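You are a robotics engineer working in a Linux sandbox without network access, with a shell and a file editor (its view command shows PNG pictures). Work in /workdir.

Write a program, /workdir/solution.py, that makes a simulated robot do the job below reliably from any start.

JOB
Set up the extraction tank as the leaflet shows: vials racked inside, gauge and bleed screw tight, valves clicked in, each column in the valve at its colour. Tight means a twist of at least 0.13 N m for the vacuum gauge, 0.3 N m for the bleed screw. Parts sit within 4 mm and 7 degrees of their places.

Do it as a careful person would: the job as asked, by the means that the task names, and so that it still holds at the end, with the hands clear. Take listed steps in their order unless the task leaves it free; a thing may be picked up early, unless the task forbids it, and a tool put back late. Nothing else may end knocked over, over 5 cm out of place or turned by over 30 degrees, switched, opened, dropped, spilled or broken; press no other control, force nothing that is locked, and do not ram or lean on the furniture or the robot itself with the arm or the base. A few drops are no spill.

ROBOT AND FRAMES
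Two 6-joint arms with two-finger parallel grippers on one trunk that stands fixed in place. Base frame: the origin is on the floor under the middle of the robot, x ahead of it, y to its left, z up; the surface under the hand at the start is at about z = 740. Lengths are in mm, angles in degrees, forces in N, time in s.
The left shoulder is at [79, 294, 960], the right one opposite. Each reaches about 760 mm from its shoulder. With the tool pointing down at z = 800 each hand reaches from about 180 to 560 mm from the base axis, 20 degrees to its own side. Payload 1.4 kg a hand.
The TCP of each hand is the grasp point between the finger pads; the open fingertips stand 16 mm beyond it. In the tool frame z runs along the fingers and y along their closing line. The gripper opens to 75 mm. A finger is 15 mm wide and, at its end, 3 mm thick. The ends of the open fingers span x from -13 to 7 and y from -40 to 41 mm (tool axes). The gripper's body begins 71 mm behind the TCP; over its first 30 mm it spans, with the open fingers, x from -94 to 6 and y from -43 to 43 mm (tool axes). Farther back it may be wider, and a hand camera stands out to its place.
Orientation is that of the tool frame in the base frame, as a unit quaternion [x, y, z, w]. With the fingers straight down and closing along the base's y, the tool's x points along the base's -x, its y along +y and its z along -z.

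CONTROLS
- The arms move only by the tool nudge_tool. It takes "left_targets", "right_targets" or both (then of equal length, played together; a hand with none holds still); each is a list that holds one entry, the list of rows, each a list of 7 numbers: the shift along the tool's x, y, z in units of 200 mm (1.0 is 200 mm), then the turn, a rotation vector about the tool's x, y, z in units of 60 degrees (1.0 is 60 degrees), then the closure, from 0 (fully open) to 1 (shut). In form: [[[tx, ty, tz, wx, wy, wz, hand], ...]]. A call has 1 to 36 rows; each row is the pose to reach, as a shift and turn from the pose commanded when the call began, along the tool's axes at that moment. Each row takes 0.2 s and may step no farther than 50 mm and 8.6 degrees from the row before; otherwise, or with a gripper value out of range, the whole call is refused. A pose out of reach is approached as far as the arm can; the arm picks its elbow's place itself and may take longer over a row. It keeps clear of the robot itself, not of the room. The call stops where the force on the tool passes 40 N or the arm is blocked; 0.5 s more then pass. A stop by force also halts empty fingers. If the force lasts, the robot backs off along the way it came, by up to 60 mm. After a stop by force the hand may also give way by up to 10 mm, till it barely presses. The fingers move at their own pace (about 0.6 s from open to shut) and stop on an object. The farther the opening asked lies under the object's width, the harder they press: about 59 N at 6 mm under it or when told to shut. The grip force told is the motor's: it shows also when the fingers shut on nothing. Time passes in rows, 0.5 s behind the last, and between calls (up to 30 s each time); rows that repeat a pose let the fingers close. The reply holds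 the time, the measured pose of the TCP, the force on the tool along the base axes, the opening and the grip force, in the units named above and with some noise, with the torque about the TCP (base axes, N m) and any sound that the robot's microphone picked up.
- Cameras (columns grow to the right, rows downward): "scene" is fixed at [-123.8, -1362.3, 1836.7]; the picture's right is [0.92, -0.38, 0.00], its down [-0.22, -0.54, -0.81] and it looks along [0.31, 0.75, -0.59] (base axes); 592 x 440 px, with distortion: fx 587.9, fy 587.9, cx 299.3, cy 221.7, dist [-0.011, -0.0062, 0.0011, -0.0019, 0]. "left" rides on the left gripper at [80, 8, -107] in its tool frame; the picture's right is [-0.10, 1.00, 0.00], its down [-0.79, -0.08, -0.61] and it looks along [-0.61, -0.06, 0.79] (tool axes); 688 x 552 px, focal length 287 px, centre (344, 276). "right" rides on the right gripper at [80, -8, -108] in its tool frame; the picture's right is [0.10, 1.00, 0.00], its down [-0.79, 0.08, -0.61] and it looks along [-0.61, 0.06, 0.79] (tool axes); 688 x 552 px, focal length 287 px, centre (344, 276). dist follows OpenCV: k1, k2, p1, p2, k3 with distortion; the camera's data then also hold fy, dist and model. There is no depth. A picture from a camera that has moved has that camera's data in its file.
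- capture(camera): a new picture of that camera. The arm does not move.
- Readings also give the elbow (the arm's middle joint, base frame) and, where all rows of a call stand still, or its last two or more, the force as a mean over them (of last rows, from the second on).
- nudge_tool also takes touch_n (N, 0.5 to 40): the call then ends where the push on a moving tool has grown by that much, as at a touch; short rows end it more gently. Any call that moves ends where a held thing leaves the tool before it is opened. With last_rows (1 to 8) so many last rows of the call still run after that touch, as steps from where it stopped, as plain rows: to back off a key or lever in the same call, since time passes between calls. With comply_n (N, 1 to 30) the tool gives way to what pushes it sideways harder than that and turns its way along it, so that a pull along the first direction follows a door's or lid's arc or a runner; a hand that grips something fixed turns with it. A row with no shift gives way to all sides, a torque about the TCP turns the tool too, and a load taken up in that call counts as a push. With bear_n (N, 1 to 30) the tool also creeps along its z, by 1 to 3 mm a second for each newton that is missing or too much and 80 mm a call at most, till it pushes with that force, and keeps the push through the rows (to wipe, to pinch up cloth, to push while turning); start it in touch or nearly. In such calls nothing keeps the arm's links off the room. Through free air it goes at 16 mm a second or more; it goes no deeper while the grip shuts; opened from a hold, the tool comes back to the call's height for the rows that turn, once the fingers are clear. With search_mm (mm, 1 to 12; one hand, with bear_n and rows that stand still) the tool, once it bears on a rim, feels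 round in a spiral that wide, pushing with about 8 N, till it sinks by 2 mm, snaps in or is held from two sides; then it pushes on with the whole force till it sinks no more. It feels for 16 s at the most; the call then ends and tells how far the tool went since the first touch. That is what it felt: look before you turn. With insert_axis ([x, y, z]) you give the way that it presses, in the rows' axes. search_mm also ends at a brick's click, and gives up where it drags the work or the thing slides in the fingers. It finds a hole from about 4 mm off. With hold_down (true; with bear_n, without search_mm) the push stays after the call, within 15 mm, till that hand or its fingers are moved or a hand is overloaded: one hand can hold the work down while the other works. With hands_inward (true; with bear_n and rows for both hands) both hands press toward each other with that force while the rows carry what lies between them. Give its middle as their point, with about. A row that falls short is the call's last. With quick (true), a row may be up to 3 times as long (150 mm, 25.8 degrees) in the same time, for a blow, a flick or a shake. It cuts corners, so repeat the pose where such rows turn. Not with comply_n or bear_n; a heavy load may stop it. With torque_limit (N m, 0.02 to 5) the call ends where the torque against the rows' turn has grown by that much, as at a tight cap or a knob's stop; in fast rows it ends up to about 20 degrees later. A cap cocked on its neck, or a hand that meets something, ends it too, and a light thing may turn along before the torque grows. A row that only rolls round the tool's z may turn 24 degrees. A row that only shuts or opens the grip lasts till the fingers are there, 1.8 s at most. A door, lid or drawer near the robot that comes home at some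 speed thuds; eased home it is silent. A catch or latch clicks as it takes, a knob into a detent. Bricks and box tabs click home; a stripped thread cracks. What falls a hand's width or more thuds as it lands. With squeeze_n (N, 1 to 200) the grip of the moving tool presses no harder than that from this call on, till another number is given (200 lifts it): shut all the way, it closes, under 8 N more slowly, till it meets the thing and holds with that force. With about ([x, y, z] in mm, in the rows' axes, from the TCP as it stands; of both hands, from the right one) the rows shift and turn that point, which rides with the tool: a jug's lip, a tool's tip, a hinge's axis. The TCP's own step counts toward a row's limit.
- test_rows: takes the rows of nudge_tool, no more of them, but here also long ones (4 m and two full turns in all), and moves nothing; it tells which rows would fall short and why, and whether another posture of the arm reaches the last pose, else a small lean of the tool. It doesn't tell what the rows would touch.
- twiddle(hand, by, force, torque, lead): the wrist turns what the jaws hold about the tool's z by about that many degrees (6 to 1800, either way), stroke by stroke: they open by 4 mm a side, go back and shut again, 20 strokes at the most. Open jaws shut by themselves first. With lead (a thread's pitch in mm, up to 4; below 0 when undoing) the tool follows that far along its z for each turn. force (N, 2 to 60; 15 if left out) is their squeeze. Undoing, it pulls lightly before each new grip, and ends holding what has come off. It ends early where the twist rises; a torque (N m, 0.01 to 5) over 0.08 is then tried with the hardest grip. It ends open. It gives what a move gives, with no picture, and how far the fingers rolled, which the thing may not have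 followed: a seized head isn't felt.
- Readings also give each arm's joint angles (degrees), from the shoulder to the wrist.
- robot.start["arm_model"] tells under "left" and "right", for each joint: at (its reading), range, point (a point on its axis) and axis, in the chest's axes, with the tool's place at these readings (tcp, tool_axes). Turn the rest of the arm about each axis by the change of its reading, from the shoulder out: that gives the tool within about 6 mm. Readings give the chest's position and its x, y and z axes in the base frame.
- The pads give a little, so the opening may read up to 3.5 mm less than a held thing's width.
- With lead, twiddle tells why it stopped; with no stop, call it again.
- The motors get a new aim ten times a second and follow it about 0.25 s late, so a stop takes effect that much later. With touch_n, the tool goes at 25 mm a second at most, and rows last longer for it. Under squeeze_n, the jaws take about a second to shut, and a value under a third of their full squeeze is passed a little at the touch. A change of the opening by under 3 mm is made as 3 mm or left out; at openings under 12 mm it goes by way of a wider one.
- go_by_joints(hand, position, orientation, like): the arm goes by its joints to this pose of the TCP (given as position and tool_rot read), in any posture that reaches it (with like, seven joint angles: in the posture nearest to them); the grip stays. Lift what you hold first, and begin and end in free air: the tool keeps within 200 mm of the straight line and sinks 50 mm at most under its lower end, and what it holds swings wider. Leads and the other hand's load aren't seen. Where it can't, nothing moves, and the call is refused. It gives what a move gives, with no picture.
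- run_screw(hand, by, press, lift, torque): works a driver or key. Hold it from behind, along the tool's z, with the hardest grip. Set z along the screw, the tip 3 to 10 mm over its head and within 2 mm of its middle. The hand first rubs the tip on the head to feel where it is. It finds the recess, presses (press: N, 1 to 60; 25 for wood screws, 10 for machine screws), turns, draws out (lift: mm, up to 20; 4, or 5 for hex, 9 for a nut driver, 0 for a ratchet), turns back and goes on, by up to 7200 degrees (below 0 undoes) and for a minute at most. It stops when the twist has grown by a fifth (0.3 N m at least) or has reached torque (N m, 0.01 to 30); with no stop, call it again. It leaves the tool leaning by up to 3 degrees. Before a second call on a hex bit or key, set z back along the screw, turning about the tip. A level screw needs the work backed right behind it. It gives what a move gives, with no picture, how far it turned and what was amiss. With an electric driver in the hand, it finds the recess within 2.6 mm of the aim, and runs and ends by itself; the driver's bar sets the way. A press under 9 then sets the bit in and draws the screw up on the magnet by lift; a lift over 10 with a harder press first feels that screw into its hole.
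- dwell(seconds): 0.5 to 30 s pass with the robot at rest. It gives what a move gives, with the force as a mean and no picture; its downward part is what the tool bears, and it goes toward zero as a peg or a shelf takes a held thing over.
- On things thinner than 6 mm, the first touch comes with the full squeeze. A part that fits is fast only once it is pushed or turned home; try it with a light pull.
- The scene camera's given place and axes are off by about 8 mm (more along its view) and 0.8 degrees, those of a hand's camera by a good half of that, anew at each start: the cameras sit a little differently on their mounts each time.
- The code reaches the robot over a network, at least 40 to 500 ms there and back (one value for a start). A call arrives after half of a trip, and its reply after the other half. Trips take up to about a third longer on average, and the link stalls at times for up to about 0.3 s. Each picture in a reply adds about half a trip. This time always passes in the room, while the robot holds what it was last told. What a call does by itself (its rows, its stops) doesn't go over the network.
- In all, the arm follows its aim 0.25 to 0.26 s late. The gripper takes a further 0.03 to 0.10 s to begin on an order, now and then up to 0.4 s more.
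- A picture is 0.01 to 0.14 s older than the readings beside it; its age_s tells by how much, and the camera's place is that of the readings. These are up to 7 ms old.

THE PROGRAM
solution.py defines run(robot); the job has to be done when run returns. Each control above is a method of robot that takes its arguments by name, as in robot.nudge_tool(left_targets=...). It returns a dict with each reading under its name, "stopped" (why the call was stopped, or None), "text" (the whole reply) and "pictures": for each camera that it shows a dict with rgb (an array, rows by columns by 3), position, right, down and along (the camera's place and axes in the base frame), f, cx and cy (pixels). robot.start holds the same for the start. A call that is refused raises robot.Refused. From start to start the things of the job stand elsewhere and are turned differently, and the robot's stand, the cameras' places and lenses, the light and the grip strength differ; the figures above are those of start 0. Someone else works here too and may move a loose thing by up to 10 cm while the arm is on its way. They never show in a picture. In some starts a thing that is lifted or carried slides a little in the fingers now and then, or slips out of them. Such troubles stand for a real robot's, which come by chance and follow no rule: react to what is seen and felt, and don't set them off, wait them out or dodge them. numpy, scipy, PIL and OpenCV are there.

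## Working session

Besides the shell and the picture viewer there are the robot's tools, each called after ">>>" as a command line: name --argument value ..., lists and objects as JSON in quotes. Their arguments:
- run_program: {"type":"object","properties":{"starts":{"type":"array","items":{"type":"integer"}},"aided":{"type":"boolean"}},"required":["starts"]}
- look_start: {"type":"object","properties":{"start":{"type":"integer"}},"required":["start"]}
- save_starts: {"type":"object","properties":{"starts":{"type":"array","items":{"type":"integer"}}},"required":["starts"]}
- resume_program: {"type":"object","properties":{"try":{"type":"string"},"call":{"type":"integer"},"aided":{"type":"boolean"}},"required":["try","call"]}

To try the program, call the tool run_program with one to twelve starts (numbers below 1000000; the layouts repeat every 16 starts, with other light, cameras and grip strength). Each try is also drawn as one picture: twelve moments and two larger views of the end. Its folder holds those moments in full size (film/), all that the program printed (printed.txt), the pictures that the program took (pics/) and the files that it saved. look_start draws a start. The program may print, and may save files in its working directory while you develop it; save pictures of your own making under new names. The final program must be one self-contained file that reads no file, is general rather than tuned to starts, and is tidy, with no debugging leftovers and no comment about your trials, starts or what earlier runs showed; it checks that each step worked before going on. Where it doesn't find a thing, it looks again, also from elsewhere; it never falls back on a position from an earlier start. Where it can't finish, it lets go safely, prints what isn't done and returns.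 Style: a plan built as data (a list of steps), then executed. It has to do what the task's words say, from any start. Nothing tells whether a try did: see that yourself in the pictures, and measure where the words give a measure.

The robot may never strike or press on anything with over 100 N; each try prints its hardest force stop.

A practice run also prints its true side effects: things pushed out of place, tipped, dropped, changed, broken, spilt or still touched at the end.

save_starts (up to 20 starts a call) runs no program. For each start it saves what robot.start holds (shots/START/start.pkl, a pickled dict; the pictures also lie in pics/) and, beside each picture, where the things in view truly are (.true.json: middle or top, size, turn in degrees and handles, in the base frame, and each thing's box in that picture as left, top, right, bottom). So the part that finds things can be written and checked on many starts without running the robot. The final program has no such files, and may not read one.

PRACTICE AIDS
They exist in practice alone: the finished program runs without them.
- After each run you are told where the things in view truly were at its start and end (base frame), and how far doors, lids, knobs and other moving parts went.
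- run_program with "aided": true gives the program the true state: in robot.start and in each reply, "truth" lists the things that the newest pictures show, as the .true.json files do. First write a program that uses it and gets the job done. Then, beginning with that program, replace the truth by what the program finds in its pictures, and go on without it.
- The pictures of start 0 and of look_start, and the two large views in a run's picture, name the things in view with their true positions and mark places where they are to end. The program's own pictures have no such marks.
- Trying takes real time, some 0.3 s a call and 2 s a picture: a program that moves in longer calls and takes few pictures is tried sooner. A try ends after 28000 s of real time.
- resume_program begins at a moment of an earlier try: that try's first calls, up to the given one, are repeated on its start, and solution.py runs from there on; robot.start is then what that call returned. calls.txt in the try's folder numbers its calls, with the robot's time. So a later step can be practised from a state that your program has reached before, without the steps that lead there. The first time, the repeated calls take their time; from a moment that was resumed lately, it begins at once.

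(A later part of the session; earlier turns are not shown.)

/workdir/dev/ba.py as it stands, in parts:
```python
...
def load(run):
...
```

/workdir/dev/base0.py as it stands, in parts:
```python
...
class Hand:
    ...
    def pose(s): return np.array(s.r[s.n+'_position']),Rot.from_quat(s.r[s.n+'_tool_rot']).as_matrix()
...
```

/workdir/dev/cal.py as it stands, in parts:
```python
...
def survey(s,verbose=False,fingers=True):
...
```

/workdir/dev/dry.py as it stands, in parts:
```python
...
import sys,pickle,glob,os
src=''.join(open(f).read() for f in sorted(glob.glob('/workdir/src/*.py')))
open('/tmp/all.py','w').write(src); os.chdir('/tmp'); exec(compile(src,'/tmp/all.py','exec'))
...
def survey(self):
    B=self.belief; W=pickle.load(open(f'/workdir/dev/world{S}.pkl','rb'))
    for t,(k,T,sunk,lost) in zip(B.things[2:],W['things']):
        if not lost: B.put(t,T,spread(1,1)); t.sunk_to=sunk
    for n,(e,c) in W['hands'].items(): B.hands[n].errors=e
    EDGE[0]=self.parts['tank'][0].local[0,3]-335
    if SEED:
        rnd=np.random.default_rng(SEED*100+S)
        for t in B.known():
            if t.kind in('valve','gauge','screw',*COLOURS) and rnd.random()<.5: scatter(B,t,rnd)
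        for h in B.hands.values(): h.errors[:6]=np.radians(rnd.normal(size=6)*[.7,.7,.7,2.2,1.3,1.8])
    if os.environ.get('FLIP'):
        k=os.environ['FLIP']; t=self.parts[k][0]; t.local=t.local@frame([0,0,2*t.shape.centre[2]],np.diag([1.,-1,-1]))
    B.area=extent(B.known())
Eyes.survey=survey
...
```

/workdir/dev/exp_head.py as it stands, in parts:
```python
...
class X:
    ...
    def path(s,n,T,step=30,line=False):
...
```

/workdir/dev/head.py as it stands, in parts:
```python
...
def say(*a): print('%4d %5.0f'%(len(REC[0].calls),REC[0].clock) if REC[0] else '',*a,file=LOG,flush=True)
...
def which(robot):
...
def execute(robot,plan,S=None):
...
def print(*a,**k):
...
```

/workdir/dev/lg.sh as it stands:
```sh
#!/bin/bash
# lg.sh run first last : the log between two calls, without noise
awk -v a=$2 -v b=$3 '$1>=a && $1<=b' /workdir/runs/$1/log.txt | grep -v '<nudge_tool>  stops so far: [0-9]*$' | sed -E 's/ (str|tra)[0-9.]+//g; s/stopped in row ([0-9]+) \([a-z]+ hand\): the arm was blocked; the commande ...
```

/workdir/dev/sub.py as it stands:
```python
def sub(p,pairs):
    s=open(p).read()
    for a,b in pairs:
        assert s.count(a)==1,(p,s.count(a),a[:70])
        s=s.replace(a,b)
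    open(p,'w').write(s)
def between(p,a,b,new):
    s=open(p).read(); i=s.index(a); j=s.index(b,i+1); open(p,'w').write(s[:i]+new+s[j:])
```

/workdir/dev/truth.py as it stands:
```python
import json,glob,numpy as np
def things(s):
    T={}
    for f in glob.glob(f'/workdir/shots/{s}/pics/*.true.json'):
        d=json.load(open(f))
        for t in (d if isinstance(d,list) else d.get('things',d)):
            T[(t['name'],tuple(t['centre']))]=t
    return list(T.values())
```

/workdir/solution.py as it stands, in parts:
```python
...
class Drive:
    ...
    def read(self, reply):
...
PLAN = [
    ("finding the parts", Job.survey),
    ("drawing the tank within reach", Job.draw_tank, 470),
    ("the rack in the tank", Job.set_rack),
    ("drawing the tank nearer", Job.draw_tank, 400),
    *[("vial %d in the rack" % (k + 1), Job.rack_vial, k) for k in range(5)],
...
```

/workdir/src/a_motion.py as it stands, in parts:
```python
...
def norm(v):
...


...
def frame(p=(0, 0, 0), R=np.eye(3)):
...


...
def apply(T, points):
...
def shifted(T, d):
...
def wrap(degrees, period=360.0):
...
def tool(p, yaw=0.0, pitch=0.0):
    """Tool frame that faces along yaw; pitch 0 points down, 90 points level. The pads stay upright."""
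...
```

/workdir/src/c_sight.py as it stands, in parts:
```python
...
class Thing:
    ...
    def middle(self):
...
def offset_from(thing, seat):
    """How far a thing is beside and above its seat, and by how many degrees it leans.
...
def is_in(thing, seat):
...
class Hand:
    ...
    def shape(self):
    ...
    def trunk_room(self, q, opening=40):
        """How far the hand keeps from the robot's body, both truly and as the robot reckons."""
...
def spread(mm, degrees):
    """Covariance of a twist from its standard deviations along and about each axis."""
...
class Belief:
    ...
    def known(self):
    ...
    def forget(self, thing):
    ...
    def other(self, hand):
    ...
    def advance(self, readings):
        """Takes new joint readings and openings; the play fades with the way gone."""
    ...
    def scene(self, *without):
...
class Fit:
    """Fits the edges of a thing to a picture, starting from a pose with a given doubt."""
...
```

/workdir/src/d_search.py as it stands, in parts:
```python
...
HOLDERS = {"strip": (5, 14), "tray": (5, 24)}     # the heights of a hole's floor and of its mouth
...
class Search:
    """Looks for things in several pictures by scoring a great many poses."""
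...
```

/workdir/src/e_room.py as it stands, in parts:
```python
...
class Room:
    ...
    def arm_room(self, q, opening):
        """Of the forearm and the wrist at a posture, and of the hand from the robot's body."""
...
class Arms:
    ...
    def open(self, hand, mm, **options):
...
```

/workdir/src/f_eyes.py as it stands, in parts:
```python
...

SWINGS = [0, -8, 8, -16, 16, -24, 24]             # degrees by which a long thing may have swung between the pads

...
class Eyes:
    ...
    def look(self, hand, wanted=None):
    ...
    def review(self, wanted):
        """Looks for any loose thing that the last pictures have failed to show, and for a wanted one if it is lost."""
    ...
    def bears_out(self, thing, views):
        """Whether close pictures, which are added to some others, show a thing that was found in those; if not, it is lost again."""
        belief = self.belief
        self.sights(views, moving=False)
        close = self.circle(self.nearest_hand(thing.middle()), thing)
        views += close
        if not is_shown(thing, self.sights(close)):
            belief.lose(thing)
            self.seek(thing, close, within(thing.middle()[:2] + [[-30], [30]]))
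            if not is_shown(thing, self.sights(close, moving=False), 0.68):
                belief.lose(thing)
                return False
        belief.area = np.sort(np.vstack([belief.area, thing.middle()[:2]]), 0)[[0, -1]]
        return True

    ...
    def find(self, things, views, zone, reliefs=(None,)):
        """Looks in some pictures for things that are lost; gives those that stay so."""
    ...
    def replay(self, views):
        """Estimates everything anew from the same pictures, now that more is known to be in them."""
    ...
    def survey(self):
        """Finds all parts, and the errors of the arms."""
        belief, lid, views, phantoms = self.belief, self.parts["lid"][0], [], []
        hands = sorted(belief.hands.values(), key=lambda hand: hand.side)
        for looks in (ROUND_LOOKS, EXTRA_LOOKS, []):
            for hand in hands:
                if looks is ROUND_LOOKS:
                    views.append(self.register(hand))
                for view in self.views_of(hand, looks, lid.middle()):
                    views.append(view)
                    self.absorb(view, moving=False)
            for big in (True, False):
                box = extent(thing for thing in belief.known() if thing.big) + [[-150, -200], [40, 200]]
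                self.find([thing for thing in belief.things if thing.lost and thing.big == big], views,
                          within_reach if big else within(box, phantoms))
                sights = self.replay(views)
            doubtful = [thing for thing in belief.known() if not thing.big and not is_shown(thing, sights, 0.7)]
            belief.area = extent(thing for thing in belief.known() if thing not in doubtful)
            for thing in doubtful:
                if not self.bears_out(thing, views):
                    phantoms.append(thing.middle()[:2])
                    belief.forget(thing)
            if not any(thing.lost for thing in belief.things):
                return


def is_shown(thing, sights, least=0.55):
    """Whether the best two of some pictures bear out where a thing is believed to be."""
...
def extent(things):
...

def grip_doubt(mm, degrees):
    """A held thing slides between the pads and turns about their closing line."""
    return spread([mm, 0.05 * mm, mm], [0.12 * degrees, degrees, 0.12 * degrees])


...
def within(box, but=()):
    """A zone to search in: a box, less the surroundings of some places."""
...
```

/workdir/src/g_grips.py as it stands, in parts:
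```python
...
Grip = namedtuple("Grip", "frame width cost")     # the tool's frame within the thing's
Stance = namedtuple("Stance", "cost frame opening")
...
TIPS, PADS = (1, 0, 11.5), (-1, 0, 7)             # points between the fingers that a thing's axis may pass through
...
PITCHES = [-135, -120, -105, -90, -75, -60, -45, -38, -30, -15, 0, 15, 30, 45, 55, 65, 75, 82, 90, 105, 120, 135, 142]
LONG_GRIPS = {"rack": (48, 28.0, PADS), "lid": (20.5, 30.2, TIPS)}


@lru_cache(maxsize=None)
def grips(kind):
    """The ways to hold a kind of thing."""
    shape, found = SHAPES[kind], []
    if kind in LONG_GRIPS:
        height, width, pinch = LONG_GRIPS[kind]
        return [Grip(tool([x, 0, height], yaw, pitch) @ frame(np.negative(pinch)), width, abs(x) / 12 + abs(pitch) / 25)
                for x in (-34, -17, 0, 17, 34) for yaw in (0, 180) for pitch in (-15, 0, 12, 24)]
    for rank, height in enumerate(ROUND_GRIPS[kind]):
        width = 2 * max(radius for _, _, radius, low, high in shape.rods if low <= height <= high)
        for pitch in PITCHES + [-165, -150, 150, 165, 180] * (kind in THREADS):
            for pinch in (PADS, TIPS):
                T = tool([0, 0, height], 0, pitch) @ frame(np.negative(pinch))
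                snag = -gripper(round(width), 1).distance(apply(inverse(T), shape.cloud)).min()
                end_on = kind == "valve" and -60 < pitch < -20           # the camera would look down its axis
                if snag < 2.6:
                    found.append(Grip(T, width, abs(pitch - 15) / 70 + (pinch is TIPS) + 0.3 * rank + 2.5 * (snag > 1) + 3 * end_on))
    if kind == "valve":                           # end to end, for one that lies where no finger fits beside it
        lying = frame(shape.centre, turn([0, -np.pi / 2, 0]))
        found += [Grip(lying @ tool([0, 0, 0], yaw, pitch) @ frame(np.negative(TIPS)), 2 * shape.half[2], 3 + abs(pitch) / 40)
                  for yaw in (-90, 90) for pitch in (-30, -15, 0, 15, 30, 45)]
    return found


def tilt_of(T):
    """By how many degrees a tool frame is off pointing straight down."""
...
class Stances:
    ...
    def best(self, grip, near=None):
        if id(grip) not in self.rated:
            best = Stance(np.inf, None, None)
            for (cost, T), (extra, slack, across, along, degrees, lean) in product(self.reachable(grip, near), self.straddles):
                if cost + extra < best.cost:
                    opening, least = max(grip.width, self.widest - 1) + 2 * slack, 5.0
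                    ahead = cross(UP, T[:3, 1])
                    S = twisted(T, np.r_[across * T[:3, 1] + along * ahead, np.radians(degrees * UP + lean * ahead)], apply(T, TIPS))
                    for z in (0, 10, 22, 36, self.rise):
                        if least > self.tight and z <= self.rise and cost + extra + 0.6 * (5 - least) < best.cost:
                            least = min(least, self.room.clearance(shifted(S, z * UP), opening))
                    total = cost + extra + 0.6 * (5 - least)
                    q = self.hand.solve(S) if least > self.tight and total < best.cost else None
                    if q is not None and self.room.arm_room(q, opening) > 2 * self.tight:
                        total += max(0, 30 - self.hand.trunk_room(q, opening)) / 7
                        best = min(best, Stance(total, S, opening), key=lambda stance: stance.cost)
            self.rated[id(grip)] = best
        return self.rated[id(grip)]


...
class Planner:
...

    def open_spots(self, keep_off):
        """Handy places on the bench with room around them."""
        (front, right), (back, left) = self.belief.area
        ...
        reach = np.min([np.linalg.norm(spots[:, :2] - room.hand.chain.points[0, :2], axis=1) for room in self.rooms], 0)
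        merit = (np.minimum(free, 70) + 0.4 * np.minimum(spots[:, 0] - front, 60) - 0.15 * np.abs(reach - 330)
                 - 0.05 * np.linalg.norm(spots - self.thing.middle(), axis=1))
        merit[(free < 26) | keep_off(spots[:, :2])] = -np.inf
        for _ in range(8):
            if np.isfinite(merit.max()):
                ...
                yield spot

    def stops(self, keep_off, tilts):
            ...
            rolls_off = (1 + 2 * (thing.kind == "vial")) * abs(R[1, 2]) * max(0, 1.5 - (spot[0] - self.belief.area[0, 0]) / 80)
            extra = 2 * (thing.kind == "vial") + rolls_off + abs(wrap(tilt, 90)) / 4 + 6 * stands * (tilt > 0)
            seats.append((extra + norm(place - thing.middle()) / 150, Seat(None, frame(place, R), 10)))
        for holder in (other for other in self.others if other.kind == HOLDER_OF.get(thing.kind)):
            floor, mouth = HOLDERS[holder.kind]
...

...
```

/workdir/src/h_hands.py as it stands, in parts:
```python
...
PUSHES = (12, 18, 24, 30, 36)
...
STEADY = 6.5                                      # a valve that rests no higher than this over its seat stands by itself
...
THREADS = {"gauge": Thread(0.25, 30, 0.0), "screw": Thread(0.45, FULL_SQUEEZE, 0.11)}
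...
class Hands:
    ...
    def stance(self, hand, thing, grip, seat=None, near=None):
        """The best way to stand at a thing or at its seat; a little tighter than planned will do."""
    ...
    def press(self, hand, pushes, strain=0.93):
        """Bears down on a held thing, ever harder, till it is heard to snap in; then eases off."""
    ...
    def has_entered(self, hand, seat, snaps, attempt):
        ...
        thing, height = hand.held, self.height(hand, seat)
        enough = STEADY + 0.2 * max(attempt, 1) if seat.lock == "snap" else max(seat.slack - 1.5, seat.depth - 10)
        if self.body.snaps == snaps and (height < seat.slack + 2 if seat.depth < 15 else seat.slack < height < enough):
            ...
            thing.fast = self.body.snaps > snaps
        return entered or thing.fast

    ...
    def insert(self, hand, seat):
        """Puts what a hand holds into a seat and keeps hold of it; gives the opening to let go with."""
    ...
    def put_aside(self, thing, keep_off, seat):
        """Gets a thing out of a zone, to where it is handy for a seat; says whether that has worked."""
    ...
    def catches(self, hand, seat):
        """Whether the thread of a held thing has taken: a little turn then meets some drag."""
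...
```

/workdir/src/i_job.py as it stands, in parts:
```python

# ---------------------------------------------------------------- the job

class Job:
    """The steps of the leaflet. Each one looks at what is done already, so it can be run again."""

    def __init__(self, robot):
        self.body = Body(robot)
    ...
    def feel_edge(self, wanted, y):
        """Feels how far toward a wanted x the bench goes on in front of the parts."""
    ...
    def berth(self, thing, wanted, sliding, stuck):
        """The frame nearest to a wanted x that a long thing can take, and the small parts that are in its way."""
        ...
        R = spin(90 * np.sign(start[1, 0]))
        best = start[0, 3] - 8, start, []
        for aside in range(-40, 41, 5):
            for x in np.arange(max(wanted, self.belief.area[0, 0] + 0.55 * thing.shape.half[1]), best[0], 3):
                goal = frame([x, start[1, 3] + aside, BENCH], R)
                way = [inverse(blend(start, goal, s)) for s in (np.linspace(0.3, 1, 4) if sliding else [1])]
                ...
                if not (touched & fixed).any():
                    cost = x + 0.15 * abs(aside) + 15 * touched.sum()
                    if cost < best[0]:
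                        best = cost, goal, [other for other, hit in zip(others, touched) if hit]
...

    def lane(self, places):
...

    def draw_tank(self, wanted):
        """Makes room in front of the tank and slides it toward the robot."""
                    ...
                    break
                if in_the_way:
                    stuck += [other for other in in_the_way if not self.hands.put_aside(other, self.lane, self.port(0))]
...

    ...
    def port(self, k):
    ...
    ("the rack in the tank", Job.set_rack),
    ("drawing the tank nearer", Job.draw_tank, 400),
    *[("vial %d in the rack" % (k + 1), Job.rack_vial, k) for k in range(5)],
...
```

View /workdir/v/a.png

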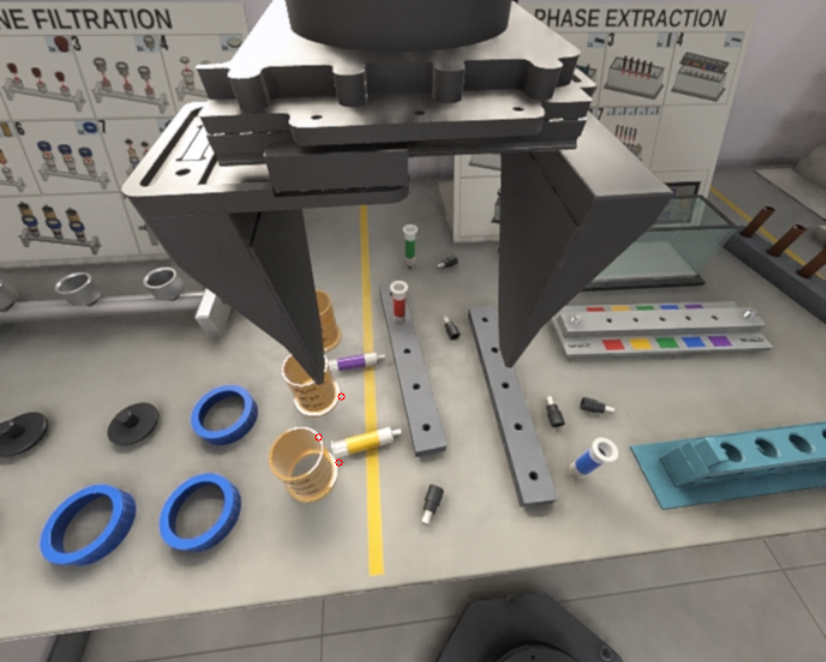

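```bash
cd /workdir/dev; cat > t_big.py <<'EOF'
"best-two shares of the big things in the cached surveys, and of holders shifted by some holes"
from rep import *
part=int(sys.argv[1])
for f in sorted(glob.glob('/tmp/sv/*.pkl'))[part::2]:
    B,V=pickle.load(open(f,'rb'))
    for v in V: v.image=v.image.astype(np.float32)
    def best2(t,T):
        sh=[]
        for v in V:
            B.advance(v.readings)
            if norm(apply(T,t.shape.centre)-v.hand.camera.pose()[:3,3])>600: continue
            F=Fit(v,t,T,spread(2.5,1),B.scene(t))
            if F.amount>25: sh.append(F.support)
        return np.mean(sorted(sh)[-2:]) if sh else 0
    o=[f[8:-4].ljust(12)]
    for t in B.known():
        if t.big:
            o.append('%s %.2f'%(t.kind[:3],best2(t,t.pose())))
            if t.kind in HOLDERS: o.append('(%.2f)'%max(best2(t,t.pose()@frame([s,0,0])) for s in (-48,48)))
    print(*o,flush=True)
EOF
export OPENBLAS_NUM_THREADS=1; (python t_big.py 0 & python t_big.py 1; wait) 2>&1 | sort
```

```text
012_start1   lid 0.96 rac 0.92 tan 0.98 str 0.91 (0.84) str 0.88 (0.78) tra 0.88 (0.68)
012_start14  lid 0.93 rac 0.95 tan 0.96 str 0.91 (0.83) str 0.89 (0.74) tra 0.90 (0.79)
012_start2   lid 0.98 rac 0.93 tan 0.96 str 0.93 (0.84) str 1.00 (0.94) tra 0.91 (0.79)
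012_start9   lid 0.94 rac 0.92 tan 0.97 str 0.91 (0.84) str 0.88 (0.76) tra 0.91 (0.76)
013_start16  lid 0.94 rac 0.93 tan 0.96 str 0.84 (0.76) str 0.89 (0.76) tra 0.92 (0.76)
013_start17  lid 0.91 rac 0.91 tan 0.97 str 0.89 (0.86) str 0.88 (0.78) tra 0.89 (0.70)
013_start18  lid 0.98 rac 0.94 tan 0.97 str 0.90 (0.82) str 0.99 (0.93) tra 0.93 (0.78)
013_start19  lid 0.98 rac 0.97 tan 0.87 str 0.87 (0.86) str 0.86 (0.79) tra 0.91 (0.80)
013_start20  lid 0.97 rac 0.96 tan 0.96 str 0.83 (0.80) str 0.88 (0.78) tra 0.91 (0.78)
013_start21  lid 0.98 rac 0.91 tan 0.94 str 0.97 (0.85) str 0.89 (0.80) tra 0.95 (0.74)
013_start22  lid 0.96 rac 0.94 tan 0.95 str 0.92 (0.77) str 0.83 (0.76) tra 0.93 (0.74)
013_start24  lid 0.96 rac 0.94 tan 0.88 str 0.78 (0.77) str 0.88 (0.82) tra 0.92 (0.76)
013_start31  lid 0.95 rac 0.93 tan 0.96 str 0.87 (0.80) str 0.90 (0.70) tra 0.92 (0.76)
014_start23  lid 0.98 rac 0.96 tan 0.77 str 0.91 (0.83) str 0.93 (0.83) tra 0.90 (0.79)
014_start27  lid 0.97 rac 0.92 tan 0.97 str 0.90 (0.77) str 0.96 (0.89) tra 0.91 (0.78)
014_start28  lid 0.98 rac 0.97 tan 0.96 str 0.87 (0.75) str 0.85 (0.75) tra 0.95 (0.79)
014_start29  lid 0.96 rac 0.90 tan 0.95 str 0.85 (0.75) str 0.88 (0.80) tra 0.89 (0.76)
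014_start32  lid 0.97 rac 0.90 tan 0.83 str 0.84 (0.74) str 0.93 (0.80) tra 0.91 (0.80)
014_start33  lid 0.97 rac 0.95 tan 0.91 str 0.87 (0.75) str 0.91 (0.85) tra 0.88 (0.75)
014_start34  lid 0.96 rac 0.90 tan 0.97 str 0.90 (0.79) str 1.00 (0.94) tra 0.90 (0.79)
014_start36  lid 0.96 rac 0.97 tan 0.86 str 0.86 (0.85) str 0.88 (0.78) tra 0.89 (0.78)
014_start37  lid 0.95 rac 0.90 tan 0.98 str 0.94 (0.81) str 0.89 (0.81) tra 0.93 (0.74)
014_start41  lid 0.96 rac 0.94 tan 0.96 str 0.92 (0.86) str 0.87 (0.76) tra 0.92 (0.77)
014_start42  lid 0.96 rac 0.97 tan 0.97 str 0.94 (0.86) str 0.86 (0.78) tra 0.93 (0.80)
014_start47  lid 0.95 rac 0.93 tan 0.95 str 0.86 (0.79) str 0.93 (0.69) tra 0.91 (0.78)
```

```bash
cd /workdir/dev; cat > /tmp/p1.py <<'EOF'
import sys; sys.path.insert(0,'/workdir/dev')
from sub import *
S='/workdir/src/'
between(S+'f_eyes.py','''            for big in (True, False):
                box = extent''','''            if not any(thing.lost for thing in belief.things):''','''            for big in (True, True, False):
                if wanted := [thing for thing in belief.things if thing.lost and thing.big == big]:
                    box = extent(thing for thing in belief.known() if thing.big) + [[-150, -200], [40, 200]]
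                    self.find(wanted, views, within(EVERYWHERE if big else box, phantoms))
                    sights = self.replay(views)
                    doubtful = [thing for thing in wanted if not thing.lost and not is_shown(thing, sights, 0.7)]
                    if not big:
                        belief.area = area_of([thing for thing in belief.known() if thing not in doubtful])
                    for thing in doubtful:
                        if not self.bears_out(thing, views):
                            phantoms.append(thing.middle()[:2])
                            belief.forget(thing)
''')
sub(S+'f_eyes.py',[('''        belief.area = np.sort(np.vstack([belief.area, thing.middle()[:2]]), 0)[[0, -1]]
''','''        if belief.area is not None:
            belief.area = np.sort(np.vstack([belief.area, thing.middle()[:2]]), 0)[[0, -1]]
'''),('''def grip_doubt(mm, degrees):''','''def area_of(things):
    """The part of the bench that some things take up; a holder's end, which is easily mistaken, doesn't count toward its front."""
    area = extent(things)
    area[0, 0] = extent(thing for thing in things if thing.kind not in HOLDERS)[0, 0]
    return area


def grip_doubt(mm, degrees):'''),('''SWINGS = [0,''','''EVERYWHERE = [[-np.inf] * 2, [np.inf] * 2]
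SWINGS = [0,''')])
sub(S+'g_grips.py',[('''LONG_GRIPS = {"rack": (48, 28.0, PADS), "lid": (20.5, 30.2, TIPS)}
''','''LONG_GRIPS = {"rack": (48, 28.0, PADS), "lid": (20.5, 30.2, TIPS)}
TABS = [(-96, 0, 61), (96, 0, 61)]                # the rack's handles, for where no finger fits beside it
'''),('''        return [Grip(tool([x, 0, height], yaw, pitch) @ frame(np.negative(pinch)), width, abs(x) / 12 + abs(pitch) / 25)
                for x in (-34, -17, 0, 17, 34) for yaw in (0, 180) for pitch in (-15, 0, 12, 24)]
''','''        for yaw, pitch in product((0, 180), (-15, 0, 12, 24)):
            found += [Grip(tool([x, 0, height], yaw, pitch) @ frame(np.negative(pinch)), width, abs(x) / 12 + abs(pitch) / 25)
                      for x in (-34, -17, 0, 17, 34)]
            found += [Grip(tool(tab, yaw + 90, pitch) @ frame(np.negative(TIPS)), 7.4, 18 + abs(pitch) / 25)
                      for tab in TABS if kind == "rack"]
        return found
'''),('''                    if q is not None and self.room.arm_room(q, opening) > 2 * self.tight:
                        total += max(0, 30 - self.hand.trunk_room(q, opening)) / 7
                        best = min(best, Stance(total, S, opening), key=lambda stance: stance.cost)
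''','''                    if q is not None and self.room.arm_room(q, opening) > 2 * self.tight:
                        trunk = self.hand.trunk_room(q, opening)
                        if trunk > 14 + 0.5 * self.tight:
                            best = min(best, Stance(total + max(0, 30 - trunk) / 7, S, opening), key=lambda stance: stance.cost)
'''),('''        merit = (np.minimum(free, 70) + 0.4 * np.minimum(spots[:, 0] - front, 60) - 0.15 * np.abs(reach - 330)
                 - 0.05 * np.linalg.norm(spots - self.thing.middle(), axis=1))
''','''        merit = (np.minimum(free, 70) + 0.4 * np.minimum(spots[:, 0] - front, 60) - 0.15 * np.abs(reach - 330)
                 - 0.05 * np.linalg.norm(spots - self.thing.middle(), axis=1) - 0.6 * self.sidelined(spots[:, 1]))
'''),('''    def open_spots(self, keep_off):''','''    def sidelined(self, y):
        """By how much a place is too near to the sides of the job's area, where other people's things may stand."""
        right, left = self.belief.area[:, 1]
        return np.maximum(0, 85 - np.minimum(y - right, left - y))

    def open_spots(self, keep_off):'''),('''            extra = 2 * (thing.kind == "vial") + rolls_off + abs(wrap(tilt, 90)) / 4 + 6 * stands * (tilt > 0)
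''','''            extra = 2 * (thing.kind == "vial") + rolls_off + abs(wrap(tilt, 90)) / 4 + 6 * stands * (tilt > 0)
            extra += self.sidelined(spot[1]) ** 2 / 400
''')])
between(S+'h_hands.py','''        enough = STEADY + 0.2 * max(attempt, 1) if''','''        return entered or thing.fast''','''        enough = np.clip(seat.slack - 1.5 + 0.7 * attempt, seat.depth - 10, seat.depth - 2.8)
        if seat.lock == "snap":
            enough = STEADY + 0.2 * max(attempt, 1)
        if self.body.snaps == snaps and (height < seat.slack + 2 if seat.depth < 15 else seat.slack < height < enough):
            self.eyes.look(hand)
        beside, above, lean = offset_from(thing, seat)
        in_line = not thing.big and beside < 7 and above > -5 and lean < 15
        entered = is_in(thing, seat) and seat.lock != "snap" or in_line and above < enough
        if seat.lock == "thread":
            entered = thing.fast = self.catches(hand, seat) if THREADS[thing.kind].drag else entered
        elif seat.lock == "snap":
            if in_line and above < max(enough, seat.slack - 0.6) and self.body.snaps == snaps and tilt_of(hand.pose()) < 32:
                self.press(hand, PUSHES[1:])
            thing.fast = self.body.snaps > snaps
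''')
sub(S+'i_job.py',[('''# ---------------------------------------------------------------- the job
''','''# ---------------------------------------------------------------- the job

HANDY = 400                                       # where the tank is best worked on, ahead of the robot
NEAREST = 222                                     # any nearer, and the robot's body hinders the hands at the rack or the lid

'''),('''        best = start[0, 3] - 8, start, []
        for aside in range(-40, 41, 5):
            for x in np.arange(max(wanted, self.belief.area[0, 0] + 0.55 * thing.shape.half[1]), best[0], 3):
''','''        best = abs(start[0, 3] - wanted) - 8, start, []
        for aside in range(-40, 41, 5):
            for x in np.linspace(wanted, start[0, 3], int(abs(start[0, 3] - wanted) / 3) + 1):
                if abs(x - wanted) > best[0]:
                    break
'''),('''                    cost = x + 0.15 * abs(aside) + 15 * touched.sum()
''','''                    cost = abs(x - wanted) + 0.15 * abs(aside) + 15 * touched.sum()
''')])
between(S+'i_job.py','''    def draw_tank(self, wanted):''','''                if in_the_way:''','''    def draw_tank(self, farthest):
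        """Makes room in front of the tank and slides it toward the robot; the foremost part gives way only for a farthest x."""
        self.eyes.review(self.tank)
        row = [thing for thing in (self.rack, self.lid) if thing.parent is None and thing.middle()[0] < self.tank.middle()[0]]
        row = sorted(row, key=lambda thing: thing.middle()[0]) + [self.tank]
        gaps = [a.shape.half[1] + b.shape.half[1] + 10 for a, b in zip(row, row[1:])]
        wanted = np.clip(row[0].middle()[0] + sum(gaps) if gaps else HANDY, HANDY, farthest)
        if self.tank.pose()[0, 3] < wanted + 20:
            return
        self.feel_edge(wanted - sum(gaps) - 0.55 * row[0].shape.half[1], row[0].middle()[1])
        stuck = []
        for k, thing in enumerate(row):
            for _ in range(7):
                self.eyes.review(thing)
                now, front = thing.pose()[0, 3], self.belief.area[0, 0] + 0.55 * thing.shape.half[1]
                goal, in_the_way = self.berth(thing, max(min(now, wanted - sum(gaps[k:])), front, NEAREST), thing is self.tank, stuck)
                if abs(now - goal[0, 3]) < 10:
                    break
''')
sub(S+'i_job.py',[('Job.draw_tank, 400)','Job.draw_tank, HANDY)')])
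sub('/workdir/dev/dry.py',[("    B.area=extent(B.known())","    if os.environ.get('NOM'):\n        for h in B.hands.values(): h.errors[14]+=float(os.environ['NOM'])\n    B.area=area_of(B.known())")])
EOF
python /tmp/p1.py; sed -n 28,85p ../src/i_job.py; grep -n "def within_reach" -A6 ../src/c_sight.py
```

```text
        area, hand = self.belief.area, self.belief.hands["left" if y > 0 else "right"]
        for x in np.arange(max(wanted, area[0, 0] - 80), area[0, 0] - 12, 16):
            if self.hands.feels_bench(hand, x, y):
                area[0, 0] = x
                return

    def berth(self, thing, wanted, sliding, stuck):
        """The frame nearest to a wanted x that a long thing can take, and the small parts that are in its way."""
        start, others = thing.pose(), [other for other in self.belief.known() if other.parent is None and other is not thing]
        outline = Shape(brick(thing.shape.half[0], thing.shape.half[1], (-10, 200), "black"))
        clouds = [apply(other.pose(), other.shape.cloud) for other in others]
        fixed = np.array([other.big or other in stuck for other in others])
        R = spin(90 * np.sign(start[1, 0]))
        best = abs(start[0, 3] - wanted) - 8, start, []
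        for aside in range(-40, 41, 5):
            for x in np.linspace(wanted, start[0, 3], int(abs(start[0, 3] - wanted) / 3) + 1):
                if abs(x - wanted) > best[0]:
                    break
                goal = frame([x, start[1, 3] + aside, BENCH], R)
                way = [inverse(blend(start, goal, s)) for s in (np.linspace(0.3, 1, 4) if sliding else [1])]
                touched = np.array([min(outline.distance(apply(T, cloud)).min() for T in way) for cloud in clouds]) < 6 + 2 * sliding
                if not (touched & fixed).any():
                    cost = abs(x - wanted) + 0.15 * abs(aside) + 15 * touched.sum()
                    if cost < best[0]:
                        best = cost, goal, [other for other, hit in zip(others, touched) if hit]
                    break
        return best[1:]

    def lane(self, places):
        return np.abs(places[:, 1] - self.tank.middle()[1]) < 200

    def draw_tank(self, farthest):
        """Makes room in front of the tank and slides it toward the robot; the foremost part gives way only for a farthest x."""
        self.eyes.review(self.tank)
        row = [thing for thing in (self.rack, self.lid) if thing.parent is None and thing.middle()[0] < self.tank.middle()[0]]
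        row = sorted(row, key=lambda thing: thing.middle()[0]) + [self.tank]
        gaps = [a.shape.half[1] + b.shape.half[1] + 10 for a, b in zip(row, row[1:])]
        wanted = np.clip(row[0].middle()[0] + sum(gaps) if gaps else HANDY, HANDY, farthest)
        if self.tank.pose()[0, 3] < wanted + 20:
            return
        self.feel_edge(wanted - sum(gaps) - 0.55 * row[0].shape.half[1], row[0].middle()[1])
        stuck = []
        for k, thing in enumerate(row):
            for _ in range(7):
                self.eyes.review(thing)
                now, front = thing.pose()[0, 3], self.belief.area[0, 0] + 0.55 * thing.shape.half[1]
                goal, in_the_way = self.berth(thing, max(min(now, wanted - sum(gaps[k:])), front, NEAREST), thing is self.tank, stuck)
                if abs(now - goal[0, 3]) < 10:
                    break
                if in_the_way:
                    stuck += [other for other in in_the_way if not self.hands.put_aside(other, self.lane, self.port(0))]
                elif thing is self.tank:
                    self.hands.draw(thing, goal)
                else:
                    self.hands.move(thing, Seat(None, goal, 8))

    def in_tank(self, thing, height, depth, slack):
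        """Sees to it that the rack or the lid is in the tank, whichever way round it lies now."""
342:def within_reach(places):
343-    return (places[:, 0] > 130) & (places[:, 0] < 780) & (np.abs(places[:, 1]) < 720)
344-
345-
346-def cast(scene, eye, rays):
347-    """Distance, colour and place in the scene (a list of shapes with frames) of what each ray hits."""
348-    reach, colour, owner = np.full(len(rays), np.inf), np.ones((len(rays), 3)), np.full(len(rays), -1)
```

```bash
cd /workdir/dev; cat > /tmp/p2.py <<'EOF'
import sys; sys.path.insert(0,'/workdir/dev')
from sub import *
S='/workdir/src/'
sub(S+'i_job.py',[('''                    stuck += [other for other in in_the_way if not self.hands.put_aside(other, self.lane, self.port(0))]
''','''                    stuck += [other for other in in_the_way
                              if not (self.lane(other.middle()[None])[0] and self.hands.put_aside(other, self.lane, self.port(0)))]
''')])
EOF
python /tmp/p2.py; export OPENBLAS_NUM_THREADS=1; (NOM=0 python dry.py 3 ; cp /tmp/dry3.txt /tmp/dry3a.txt; NOM=10 python dry.py 3 ) & (python dry.py 13 10; ) ; wait; for f in /tmp/dry3a.txt /tmp/dry3.txt /tmp/dry13.txt /tmp/dry10.txt; do echo $f; awk '/STEP vial 1/{exit} {print}' $f | grep "plan\|drawn\|PRINT\|bench\|straddle" | sed -E 's/  +/ /g' | cut -c1-150; grep "STOP" $f | sed -E 's/.*STOP//' | tr -s ' ' | tr '\n' ' '; echo; done
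```

```text
== 13
== 3
clock 0 pics 0 cpu 41
== 10
clock 0 pics 0 cpu 65
== 3
clock 0 pics 0 cpu 99
clock 0 pics 0 cpu 67
/tmp/dry3a.txt
 0 0 plan rack [190.5 6. 774.5] axis [0. 0. 1.] left a0 w7 [96. -2. 65.5] cost 18.4 0.3s
 0 0 straddle (200 101 812 y-5 p-0) err [-0. 0. -0.] open 21
 0 0 plan lid [324.2 -42.5 758.8] axis [0. 0. 1.] right a0 w30 [-2. 0. 25.] cost 0.3 0.0s
 0 0 straddle (324 -41 772 y85 p-0) err [-0. -0. -0.] open 44
 0 0 drawn [465. -23.5 741.1] -> [400.3 -23.7 741.1] goal [400. -23.5 740. ] yaw 90.0
 0 0 plan rack [221.9 1.1 774.6] axis [0. 0. 1.] left a-12 w28 [ 0. 0. 48.] cost 7.7 0.2s
 0 0 straddle (221 3 794 y-90 p12) err [-0. 0. -0.] open 42
 [ 507. -158.6 747.2] None 10.3s  [279. 69.4 747.2] None 11.4s  [279. 69.4 747.2] None 5.2s 
/tmp/dry3.txt
 0 0 plan rack [190.5 6. 774.5] axis [0. 0. 1.] left a0 w7 [96. -2. 65.5] cost 18.7 0.4s
 0 0 straddle (200 101 812 y-5 p-0) err [-0. 0. -0.] open 21
 0 0 plan lid [324.2 -42.5 758.8] axis [0. 0. 1.] right a0 w30 [-2. 0. 25.] cost 0.3 0.0s
 0 0 straddle (324 -41 772 y85 p-0) err [-0. -0. -0.] open 44
 0 0 drawn [465. -23.5 741.1] -> [400.3 -23.7 741.1] goal [400. -23.5 740. ] yaw 90.0
 0 0 plan rack [221.9 1.1 774.6] axis [0. 0. 1.] left a-12 w28 [ 0. 0. 48.] cost 8.2 0.3s
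 0 0 straddle (221 3 794 y-90 p12) err [-0. 0. -0.] open 42
 [507. 121.3 747.2] None 10.0s  [279. 69.4 747.2] None 11.8s  [279. 69.4 747.2] None 5.5s 
/tmp/dry13.txt
 0 0 plan lid [ 323. -158.5 758.7] axis [0. 0. 1.] right a0 w30 [-2. 0. 25.] cost 0.5 0.0s
 0 0 straddle (323 -157 772 y90 p-0) err [-0. 0. -0.] open 44
 0 0 drawn [ 483.8 -156.5 740.9] -> [ 406.5 -156.7 740.9] goal [ 406.2 -156.5 740. ] yaw -90.0
 0 0 plan rack [ 221.3 -184.7 774.6] axis [0. 0. 1.] right a12 w28 [ 0. 0. 48.] cost 7.9 0.3s
 0 0 straddle (221 -187 794 y-264 p12) err [-0. 0. 0.] open 42
 [284.6 -86.5 747.2] None 5.5s 
/tmp/dry10.txt
 0 0 plan rack [ 310.6 -117.2 774.1] axis [0. 0. 1.] right a0 w28 [ 0. 0. 48.] cost 0.5 0.0s
 0 0 straddle (310 -118 794 y-269 p-0) err [-0. -0. -0.] open 42
 0 0 plan lid [ 480.4 -101.4 758.3] axis [0. 0. 1.] right a0 w30 [-2. 0. 25.] cost 0.6 0.0s
 0 0 straddle (480 -100 771 y86 p-0) err [-0.1 -0. -0. ] open 44
 0 0 drawn [607.7 -83.4 740.6] -> [470.3 -83.7 740.6] goal [470. -83.4 740. ] yaw 90.0
 0 0 plan rack [ 295.4 -117.4 774.6] axis [0. 0. 1.] right a12 w28 [ 0. 0. 48.] cost 6.4 0.1s
 0 0 straddle (295 -119 794 y90 p12) err [-0. -0. -0.] open 42
 0 0 plan lid [ 370.9 -131.5 758.5] axis [0. 0. 1.] right a0 w30 [-2. 0. 25.] cost 0.5 0.0s
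 0 0 straddle (370 -130 772 y90 p0) err [-0. -0. -0.] open 44
 0 0 plan valve [382.7 20.9 745.4] axis [ 0.4 0.9 -0. ] left a-105 w14 [ 3.8 0. 22.4] cost 15.8 STOP [377.1 166.3 747.2] None 6.9s
 0 0 straddle (384 26 756 y-113 p-13) err [-0. -0.1 -0. ] open 28
 0 0 drawn [470.3 -83.7 740.6] -> [400.3 -89. 740.6] goal [400. -88.7 740. ] yaw 90.0
 [377.1 166.3 747.2] None 6.9s  [377.1 166.3 747.2] None 6.5s  [612.4 141.6 747.2] None 1.5s  [301. 225.3 749.6] None 6.2s 
```

```bash
cd /workdir; cat > /tmp/tail.py <<'EOF'
def run(robot): execute(robot,PLAN[:3] if which(robot)==3 else PLAN[:1])
EOF
cat dev/build.sh; dev/build.sh dev/head.py /tmp/tail.py; python -c "import ast;ast.parse(open('solution.py').read())"
```

```text
#!/bin/bash
cd /workdir; cat src/*.py "$@" > solution.py; python -c "import ast;ast.parse(open('solution.py').read())"; wc -l solution.py
2981 solution.py
```

>>> run_program --starts '[39,35,71,67]' --aided true

```text
start 39: the program ran to its end; ended at 93 s after 27 calls; force stops 0; side effects: none; picture: runs/016_start39/film.png
truly, at the start (base frame, mm): vacuum tank middle [622.0, -61.0, 788.0], turned -91.0 degrees; vial rack middle [375.0, -115.0, 775.0], turned -88.0 degrees; tank lid middle [489.0, -85.0, 758.0], turned -100.0 degrees; collection vial middle [450.0, -263.0, 778.0], turned -92.0 degrees; extraction column middle [513.0, 192.0, 781.0], turned -90.0 degrees; collection vial middle [498.0, -264.0, 778.0], turned -92.0 degrees; extraction column middle [337.0, 252.0, 775.0], turned -48.0 degrees; collection vial middle [546.0, -265.0, 778.0], turned -92.0 degrees; extraction column middle [616.0, 289.0, 775.0], turned 72.0 degrees; collection vial middle [594.0, -267.0, 778.0], turned -92.0 degrees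; extraction column middle [411.0, 275.0, 775.0], turned -56.0 degrees; collection vial middle [642.0, -268.0, 778.0], turned -92.0 degrees; extraction column middle [573.0, 256.0, 775.0], turned 139.0 degrees; vacuum gauge middle [466.0, -420.0, 756.0], turned -117.0 degrees; bleed screw middle [610.0, -325.0, 753.0], turned -122.0 degrees; flow valve middle [317.0, 160.0, 747.0], turned 16.0 degrees
truly, at the end (base frame, mm): vacuum tank middle [622.0, -61.0, 788.0], turned -91.0 degrees; vial rack middle [375.0, -115.0, 775.0], turned -88.0 degrees; tank lid middle [489.0, -85.0, 758.0], turned -100.0 degrees; collection vial middle [450.0, -263.0, 778.0], turned -92.0 degrees; extraction column middle [513.0, 192.0, 781.0], turned -90.0 degrees; collection vial middle [498.0, -264.0, 778.0], turned -92.0 degrees; extraction column middle [337.0, 252.0, 775.0], turned -48.0 degrees; collection vial middle [546.0, -265.0, 778.0], turned -92.0 degrees; extraction column middle [616.0, 289.0, 775.0], turned 72.0 degrees; collection vial middle [594.0, -267.0, 778.0], turned -92.0 degrees; extraction column middle [411.0, 275.0, 775.0], turned -56.0 degrees; collection vial middle [642.0, -268.0, 778.0], turned -92.0 degrees; extraction column middle [573.0, 256.0, 775.0], turned 139.0 degrees; vacuum gauge middle [466.0, -420.0, 756.0], turned -117.0 degrees; bleed screw middle [610.0, -325.0, 753.0], turned -122.0 degrees; flow valve middle [317.0, 160.0, 747.0], turned 16.0 degrees
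clock 92 pics 12 cpu 40

start 35: the program ran to its end; ended at 211 s after 99 calls; force stops 0; side effects: none; picture: runs/016_start35/film.png
truly, at the start (base frame, mm): vacuum tank middle [468.0, -21.0, 788.0], turned -96.0 degrees; vial rack middle [195.0, 7.0, 775.0], turned 85.0 degrees; tank lid middle [329.0, -40.0, 758.0], turned -95.0 degrees; collection vial middle [219.0, -212.0, 778.0], turned -90.0 degrees; extraction column middle [367.0, 216.0, 775.0], turned 127.0 degrees; collection vial middle [267.0, -212.0, 778.0], turned -90.0 degrees; extraction column middle [203.0, 214.0, 775.0], turned -82.0 degrees; collection vial middle [315.0, -212.0, 778.0], turned -90.0 degrees; extraction column middle [513.0, 242.0, 775.0], turned -102.0 degrees; collection vial middle [363.0, -212.0, 778.0], turned -90.0 degrees; extraction column middle [263.0, 258.0, 781.0], turned -91.0 degrees; collection vial middle [411.0, -212.0, 778.0], turned -90.0 degrees; extraction column middle [308.0, 322.0, 775.0], turned 23.0 degrees; vacuum gauge middle [330.0, -280.0, 756.0], turned 176.0 degrees; bleed screw middle [499.0, -201.0, 753.0], turned -47.0 degrees; flow valve middle [219.0, 170.0, 762.0], turned -90.0 degrees
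truly, at the end (base frame, mm): vacuum tank middle [406.0, -20.0, 788.0], turned -90.0 degrees; vial rack middle [407.0, -21.0, 791.0], turned 90.0 degrees; tank lid middle [303.0, -41.0, 758.0], turned -90.0 degrees; collection vial middle [219.0, -212.0, 778.0], turned -90.0 degrees; collection vial middle [267.0, -212.0, 778.0], turned -90.0 degrees; extraction column middle [203.0, 214.0, 775.0], turned -82.0 degrees; collection vial middle [315.0, -212.0, 778.0], turned -90.0 degrees; extraction column middle [513.0, 242.0, 775.0], turned -102.0 degrees; collection vial middle [363.0, -212.0, 778.0], turned -90.0 degrees; extraction column middle [263.0, 258.0, 781.0], turned -91.0 degrees; collection vial middle [411.0, -212.0, 778.0], turned -90.0 degrees; extraction column middle [308.0, 322.0, 775.0], turned 23.0 degrees; vacuum gauge middle [330.0, -280.0, 756.0], turned 176.0 degrees; bleed screw middle [499.0, -201.0, 753.0], turned -47.0 degrees; flow valve middle [267.0, 140.0, 747.0], turned -22.0 degrees; flow valve middle [463.0, 204.0, 747.0], turned 140.0 degrees
clock 211 pics 27 cpu 51

start 71: the program ran to its end; ended at 93 s after 27 calls; force stops 0; side effects: none; picture: runs/016_start71/film.png
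truly, at the start (base frame, mm): vacuum tank middle [622.0, -61.0, 788.0], turned -91.0 degrees; vial rack middle [375.0, -115.0, 775.0], turned -88.0 degrees; tank lid middle [489.0, -85.0, 758.0], turned -100.0 degrees; collection vial middle [450.0, -263.0, 778.0], turned -92.0 degrees; extraction column middle [513.0, 192.0, 781.0], turned -90.0 degrees; collection vial middle [498.0, -264.0, 778.0], turned -92.0 degrees; extraction column middle [337.0, 252.0, 775.0], turned -48.0 degrees; collection vial middle [546.0, -265.0, 778.0], turned -92.0 degrees; extraction column middle [616.0, 289.0, 775.0], turned 72.0 degrees; collection vial middle [594.0, -267.0, 778.0], turned -92.0 degrees; extraction column middle [411.0, 275.0, 775.0], turned -56.0 degrees; collection vial middle [642.0, -268.0, 778.0], turned -92.0 degrees; extraction column middle [573.0, 256.0, 775.0], turned 139.0 degrees; vacuum gauge middle [466.0, -420.0, 756.0], turned -117.0 degrees; bleed screw middle [610.0, -325.0, 753.0], turned -122.0 degrees; flow valve middle [317.0, 160.0, 747.0], turned 16.0 degrees
truly, at the end (base frame, mm): vacuum tank middle [622.0, -61.0, 788.0], turned -91.0 degrees; vial rack middle [375.0, -115.0, 775.0], turned -88.0 degrees; tank lid middle [489.0, -85.0, 758.0], turned -100.0 degrees; collection vial middle [450.0, -263.0, 778.0], turned -92.0 degrees; extraction column middle [513.0, 192.0, 781.0], turned -90.0 degrees; collection vial middle [498.0, -264.0, 778.0], turned -92.0 degrees; extraction column middle [337.0, 252.0, 775.0], turned -48.0 degrees; collection vial middle [546.0, -265.0, 778.0], turned -92.0 degrees; extraction column middle [616.0, 289.0, 775.0], turned 72.0 degrees; collection vial middle [594.0, -267.0, 778.0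], turned -92.0 degrees; extraction column middle [411.0, 275.0, 775.0], turned -56.0 degrees; collection vial middle [642.0, -268.0, 778.0], turned -92.0 degrees; extraction column middle [573.0, 256.0, 775.0], turned 139.0 degrees; vacuum gauge middle [466.0, -420.0, 756.0], turned -117.0 degrees; bleed screw middle [610.0, -325.0, 753.0], turned -122.0 degrees; flow valve middle [317.0, 160.0, 747.0], turned 16.0 degrees
clock 93 pics 12 cpu 39

start 67: the program ran to its end; ended at 281 s after 115 calls; force stops 0; side effects: none; picture: runs/016_start67/film.png
truly, at the start (base frame, mm): vacuum tank middle [468.0, -20.0, 788.0], turned -96.0 degrees; vial rack middle [195.0, 7.0, 775.0], turned 85.0 degrees; tank lid middle [329.0, -40.0, 758.0], turned -95.0 degrees; collection vial middle [219.0, -212.0, 778.0], turned -90.0 degrees; extraction column middle [367.0, 216.0, 775.0], turned 127.0 degrees; collection vial middle [267.0, -212.0, 778.0], turned -90.0 degrees; extraction column middle [203.0, 214.0, 775.0], turned -82.0 degrees; collection vial middle [315.0, -212.0, 778.0], turned -90.0 degrees; extraction column middle [513.0, 242.0, 775.0], turned -102.0 degrees; collection vial middle [363.0, -212.0, 778.0], turned -90.0 degrees; extraction column middle [263.0, 258.0, 781.0], turned -91.0 degrees; collection vial middle [411.0, -212.0, 778.0], turned -90.0 degrees; extraction column middle [308.0, 322.0, 775.0], turned 23.0 degrees; vacuum gauge middle [330.0, -280.0, 756.0], turned 176.0 degrees; bleed screw middle [499.0, -201.0, 753.0], turned -47.0 degrees; flow valve middle [219.0, 170.0, 762.0], turned -90.0 degrees
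truly, at the end (base frame, mm): vacuum tank middle [405.0, -19.0, 788.0], turned -89.0 degrees; vial rack middle [406.0, -19.0, 791.0], turned 91.0 degrees; tank lid middle [303.0, -41.0, 758.0], turned -89.0 degrees; collection vial middle [219.0, -212.0, 778.0], turned -90.0 degrees; extraction column middle [367.0, 216.0, 775.0], turned 127.0 degrees; extraction column middle [203.0, 214.0, 775.0], turned -82.0 degrees; collection vial middle [315.0, -212.0, 778.0], turned -90.0 degrees; extraction column middle [513.0, 242.0, 775.0], turned -102.0 degrees; collection vial middle [363.0, -212.0, 778.0], turned -90.0 degrees; extraction column middle [263.0, 258.0, 781.0], turned -91.0 degrees; collection vial middle [411.0, -212.0, 778.0], turned -90.0 degrees; extraction column middle [308.0, 322.0, 775.0], turned 23.0 degrees; vacuum gauge middle [330.0, -280.0, 756.0], turned 176.0 degrees; bleed screw middle [499.0, -201.0, 753.0], turned -47.0 degrees; flow valve middle [219.0, 170.0, 762.0], turned -90.0 degrees; flow valve middle [267.0, 140.0, 747.0], turned -22.0 degrees
clock 281 pics 34 cpu 48
```

```bash
cd /workdir; for s in 35 67; do dev/lg.sh 016_start$s 20 115 130 | grep -v "look [lr] $" | sed -E 's/ F \[[^]]*\]//' | awk '/plan lid/{exit} {print}'; done; grep "not shown\|PHANTOM\|found\|lost" runs/016_start{39,71}/log.txt; python - <<'EOF'
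import pickle,numpy as np
np.set_printoptions(precision=0,suppress=True)
for r in ('015_start39','016_start39','016_start71'):
    W=pickle.load(open(f'/workdir/runs/{r}/survey.pkl','rb')); print(r,W['area'].ravel(),[T[:2,3] for k,T,_,_ in W['things'] if k=='strip'])
EOF
```

```text
27 lost []
27 STEP drawing the tank within reach
27 plan rack [191.1 5.6 774.4] axis [0. 0. 1.] left a0 w7 [96. -2. 65.5] cost 18.4 0.3s
31 straddle (201 101 811 y-5 p-0) err [0.1 0. 0.2] open 21
32 grasp 7.6/7.4 54N
34 look l rac0.71 shift [2.4 0. 0.4] 2.7deg
35 carry (219 103 832 y0 p2) open 7.6 [-2.5 3. 19.3] lean 0.8
37 lower [1.6 0.8 6.1] -> [2.1 -1.3 0.8]
41 put rack [1.4 -1.3 -0.9] lean 0.3
27 lost []
27 STEP drawing the tank within reach
27 plan rack [190.9 5.6 774.2] axis [0. 0. 1.] left a0 w7 [-96. 2. 65.5] cost 18.4 0.3s
29 look l rac0.17 val0.44
29 relocate rack
35 not shown rack [190.9 5.6 774.2] [0.08, 0.17, 0.06]
35 not shown rack [190.9 5.6 774.2] [0.08, 0.17, 0.06]
42 found rack [211.5 -17. 773.9]
42 RELOCATED rack [190.9 5.6 774.2] -> [211.5 -17. 773.9] axis [0. 0. 1.] None
42 MOVED rack
42 NOT PUT rack [-10.8 -22.6 -0.7] lean 0.4
42 plan rack [211.5 -17. 773.9] axis [0. 0. 1.] left a-24 w28 [0. 0. 48.] cost 6.5 0.4s
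47 straddle (211 -13 793 y-95 p24) err [-0. 0.7 -1. ] open 37
48 grasp 27.6/28.0 54N
50 look l rac0.86 shift [-0.1 -0.1 0.2] 0.6deg
51 carry (220 -13 815 y-90 p23) open 27.6 [-1.4 -0.3 22.1] lean 0.3
53 lower [-1.6 2.3 5.3] -> [0.8 -1.8 -0.6]
57 put rack [0.7 -1.6 -0.2] lean 0.2
runs/016_start39/log.txt:  26    56 lost []
runs/016_start71/log.txt:  26    57 lost []
015_start39 [ 205. -439.  678.  303.] [array([468., 124.]), array([323., 195.])]
016_start39 [ 301. -438.  678.  304.] [array([468., 123.]), array([467., 195.])]
016_start71 [ 301. -436.  677.  302.] [array([467., 123.]), array([467., 195.])]
```

```bash
cd /workdir; cat > /tmp/tail.py <<'EOF'
_find=Search.find; ONCE=[1]
def find(s,wanted,zone,thorough):
    r=_find(s,wanted,zone,thorough)
    if ONCE and 'strip' in wanted:
        ONCE.pop(); t=max((t for t in r if t.kind=='strip'),key=lambda t:t.middle()[1]); t.local=shifted(t.local,[-144,0,0]); say('FALSE',t.middle())
    return r
Search.find=find
def run(robot): execute(robot,PLAN[:1])
EOF
dev/build.sh dev/head.py /tmp/tail.py
```

```text
2988 solution.py
```

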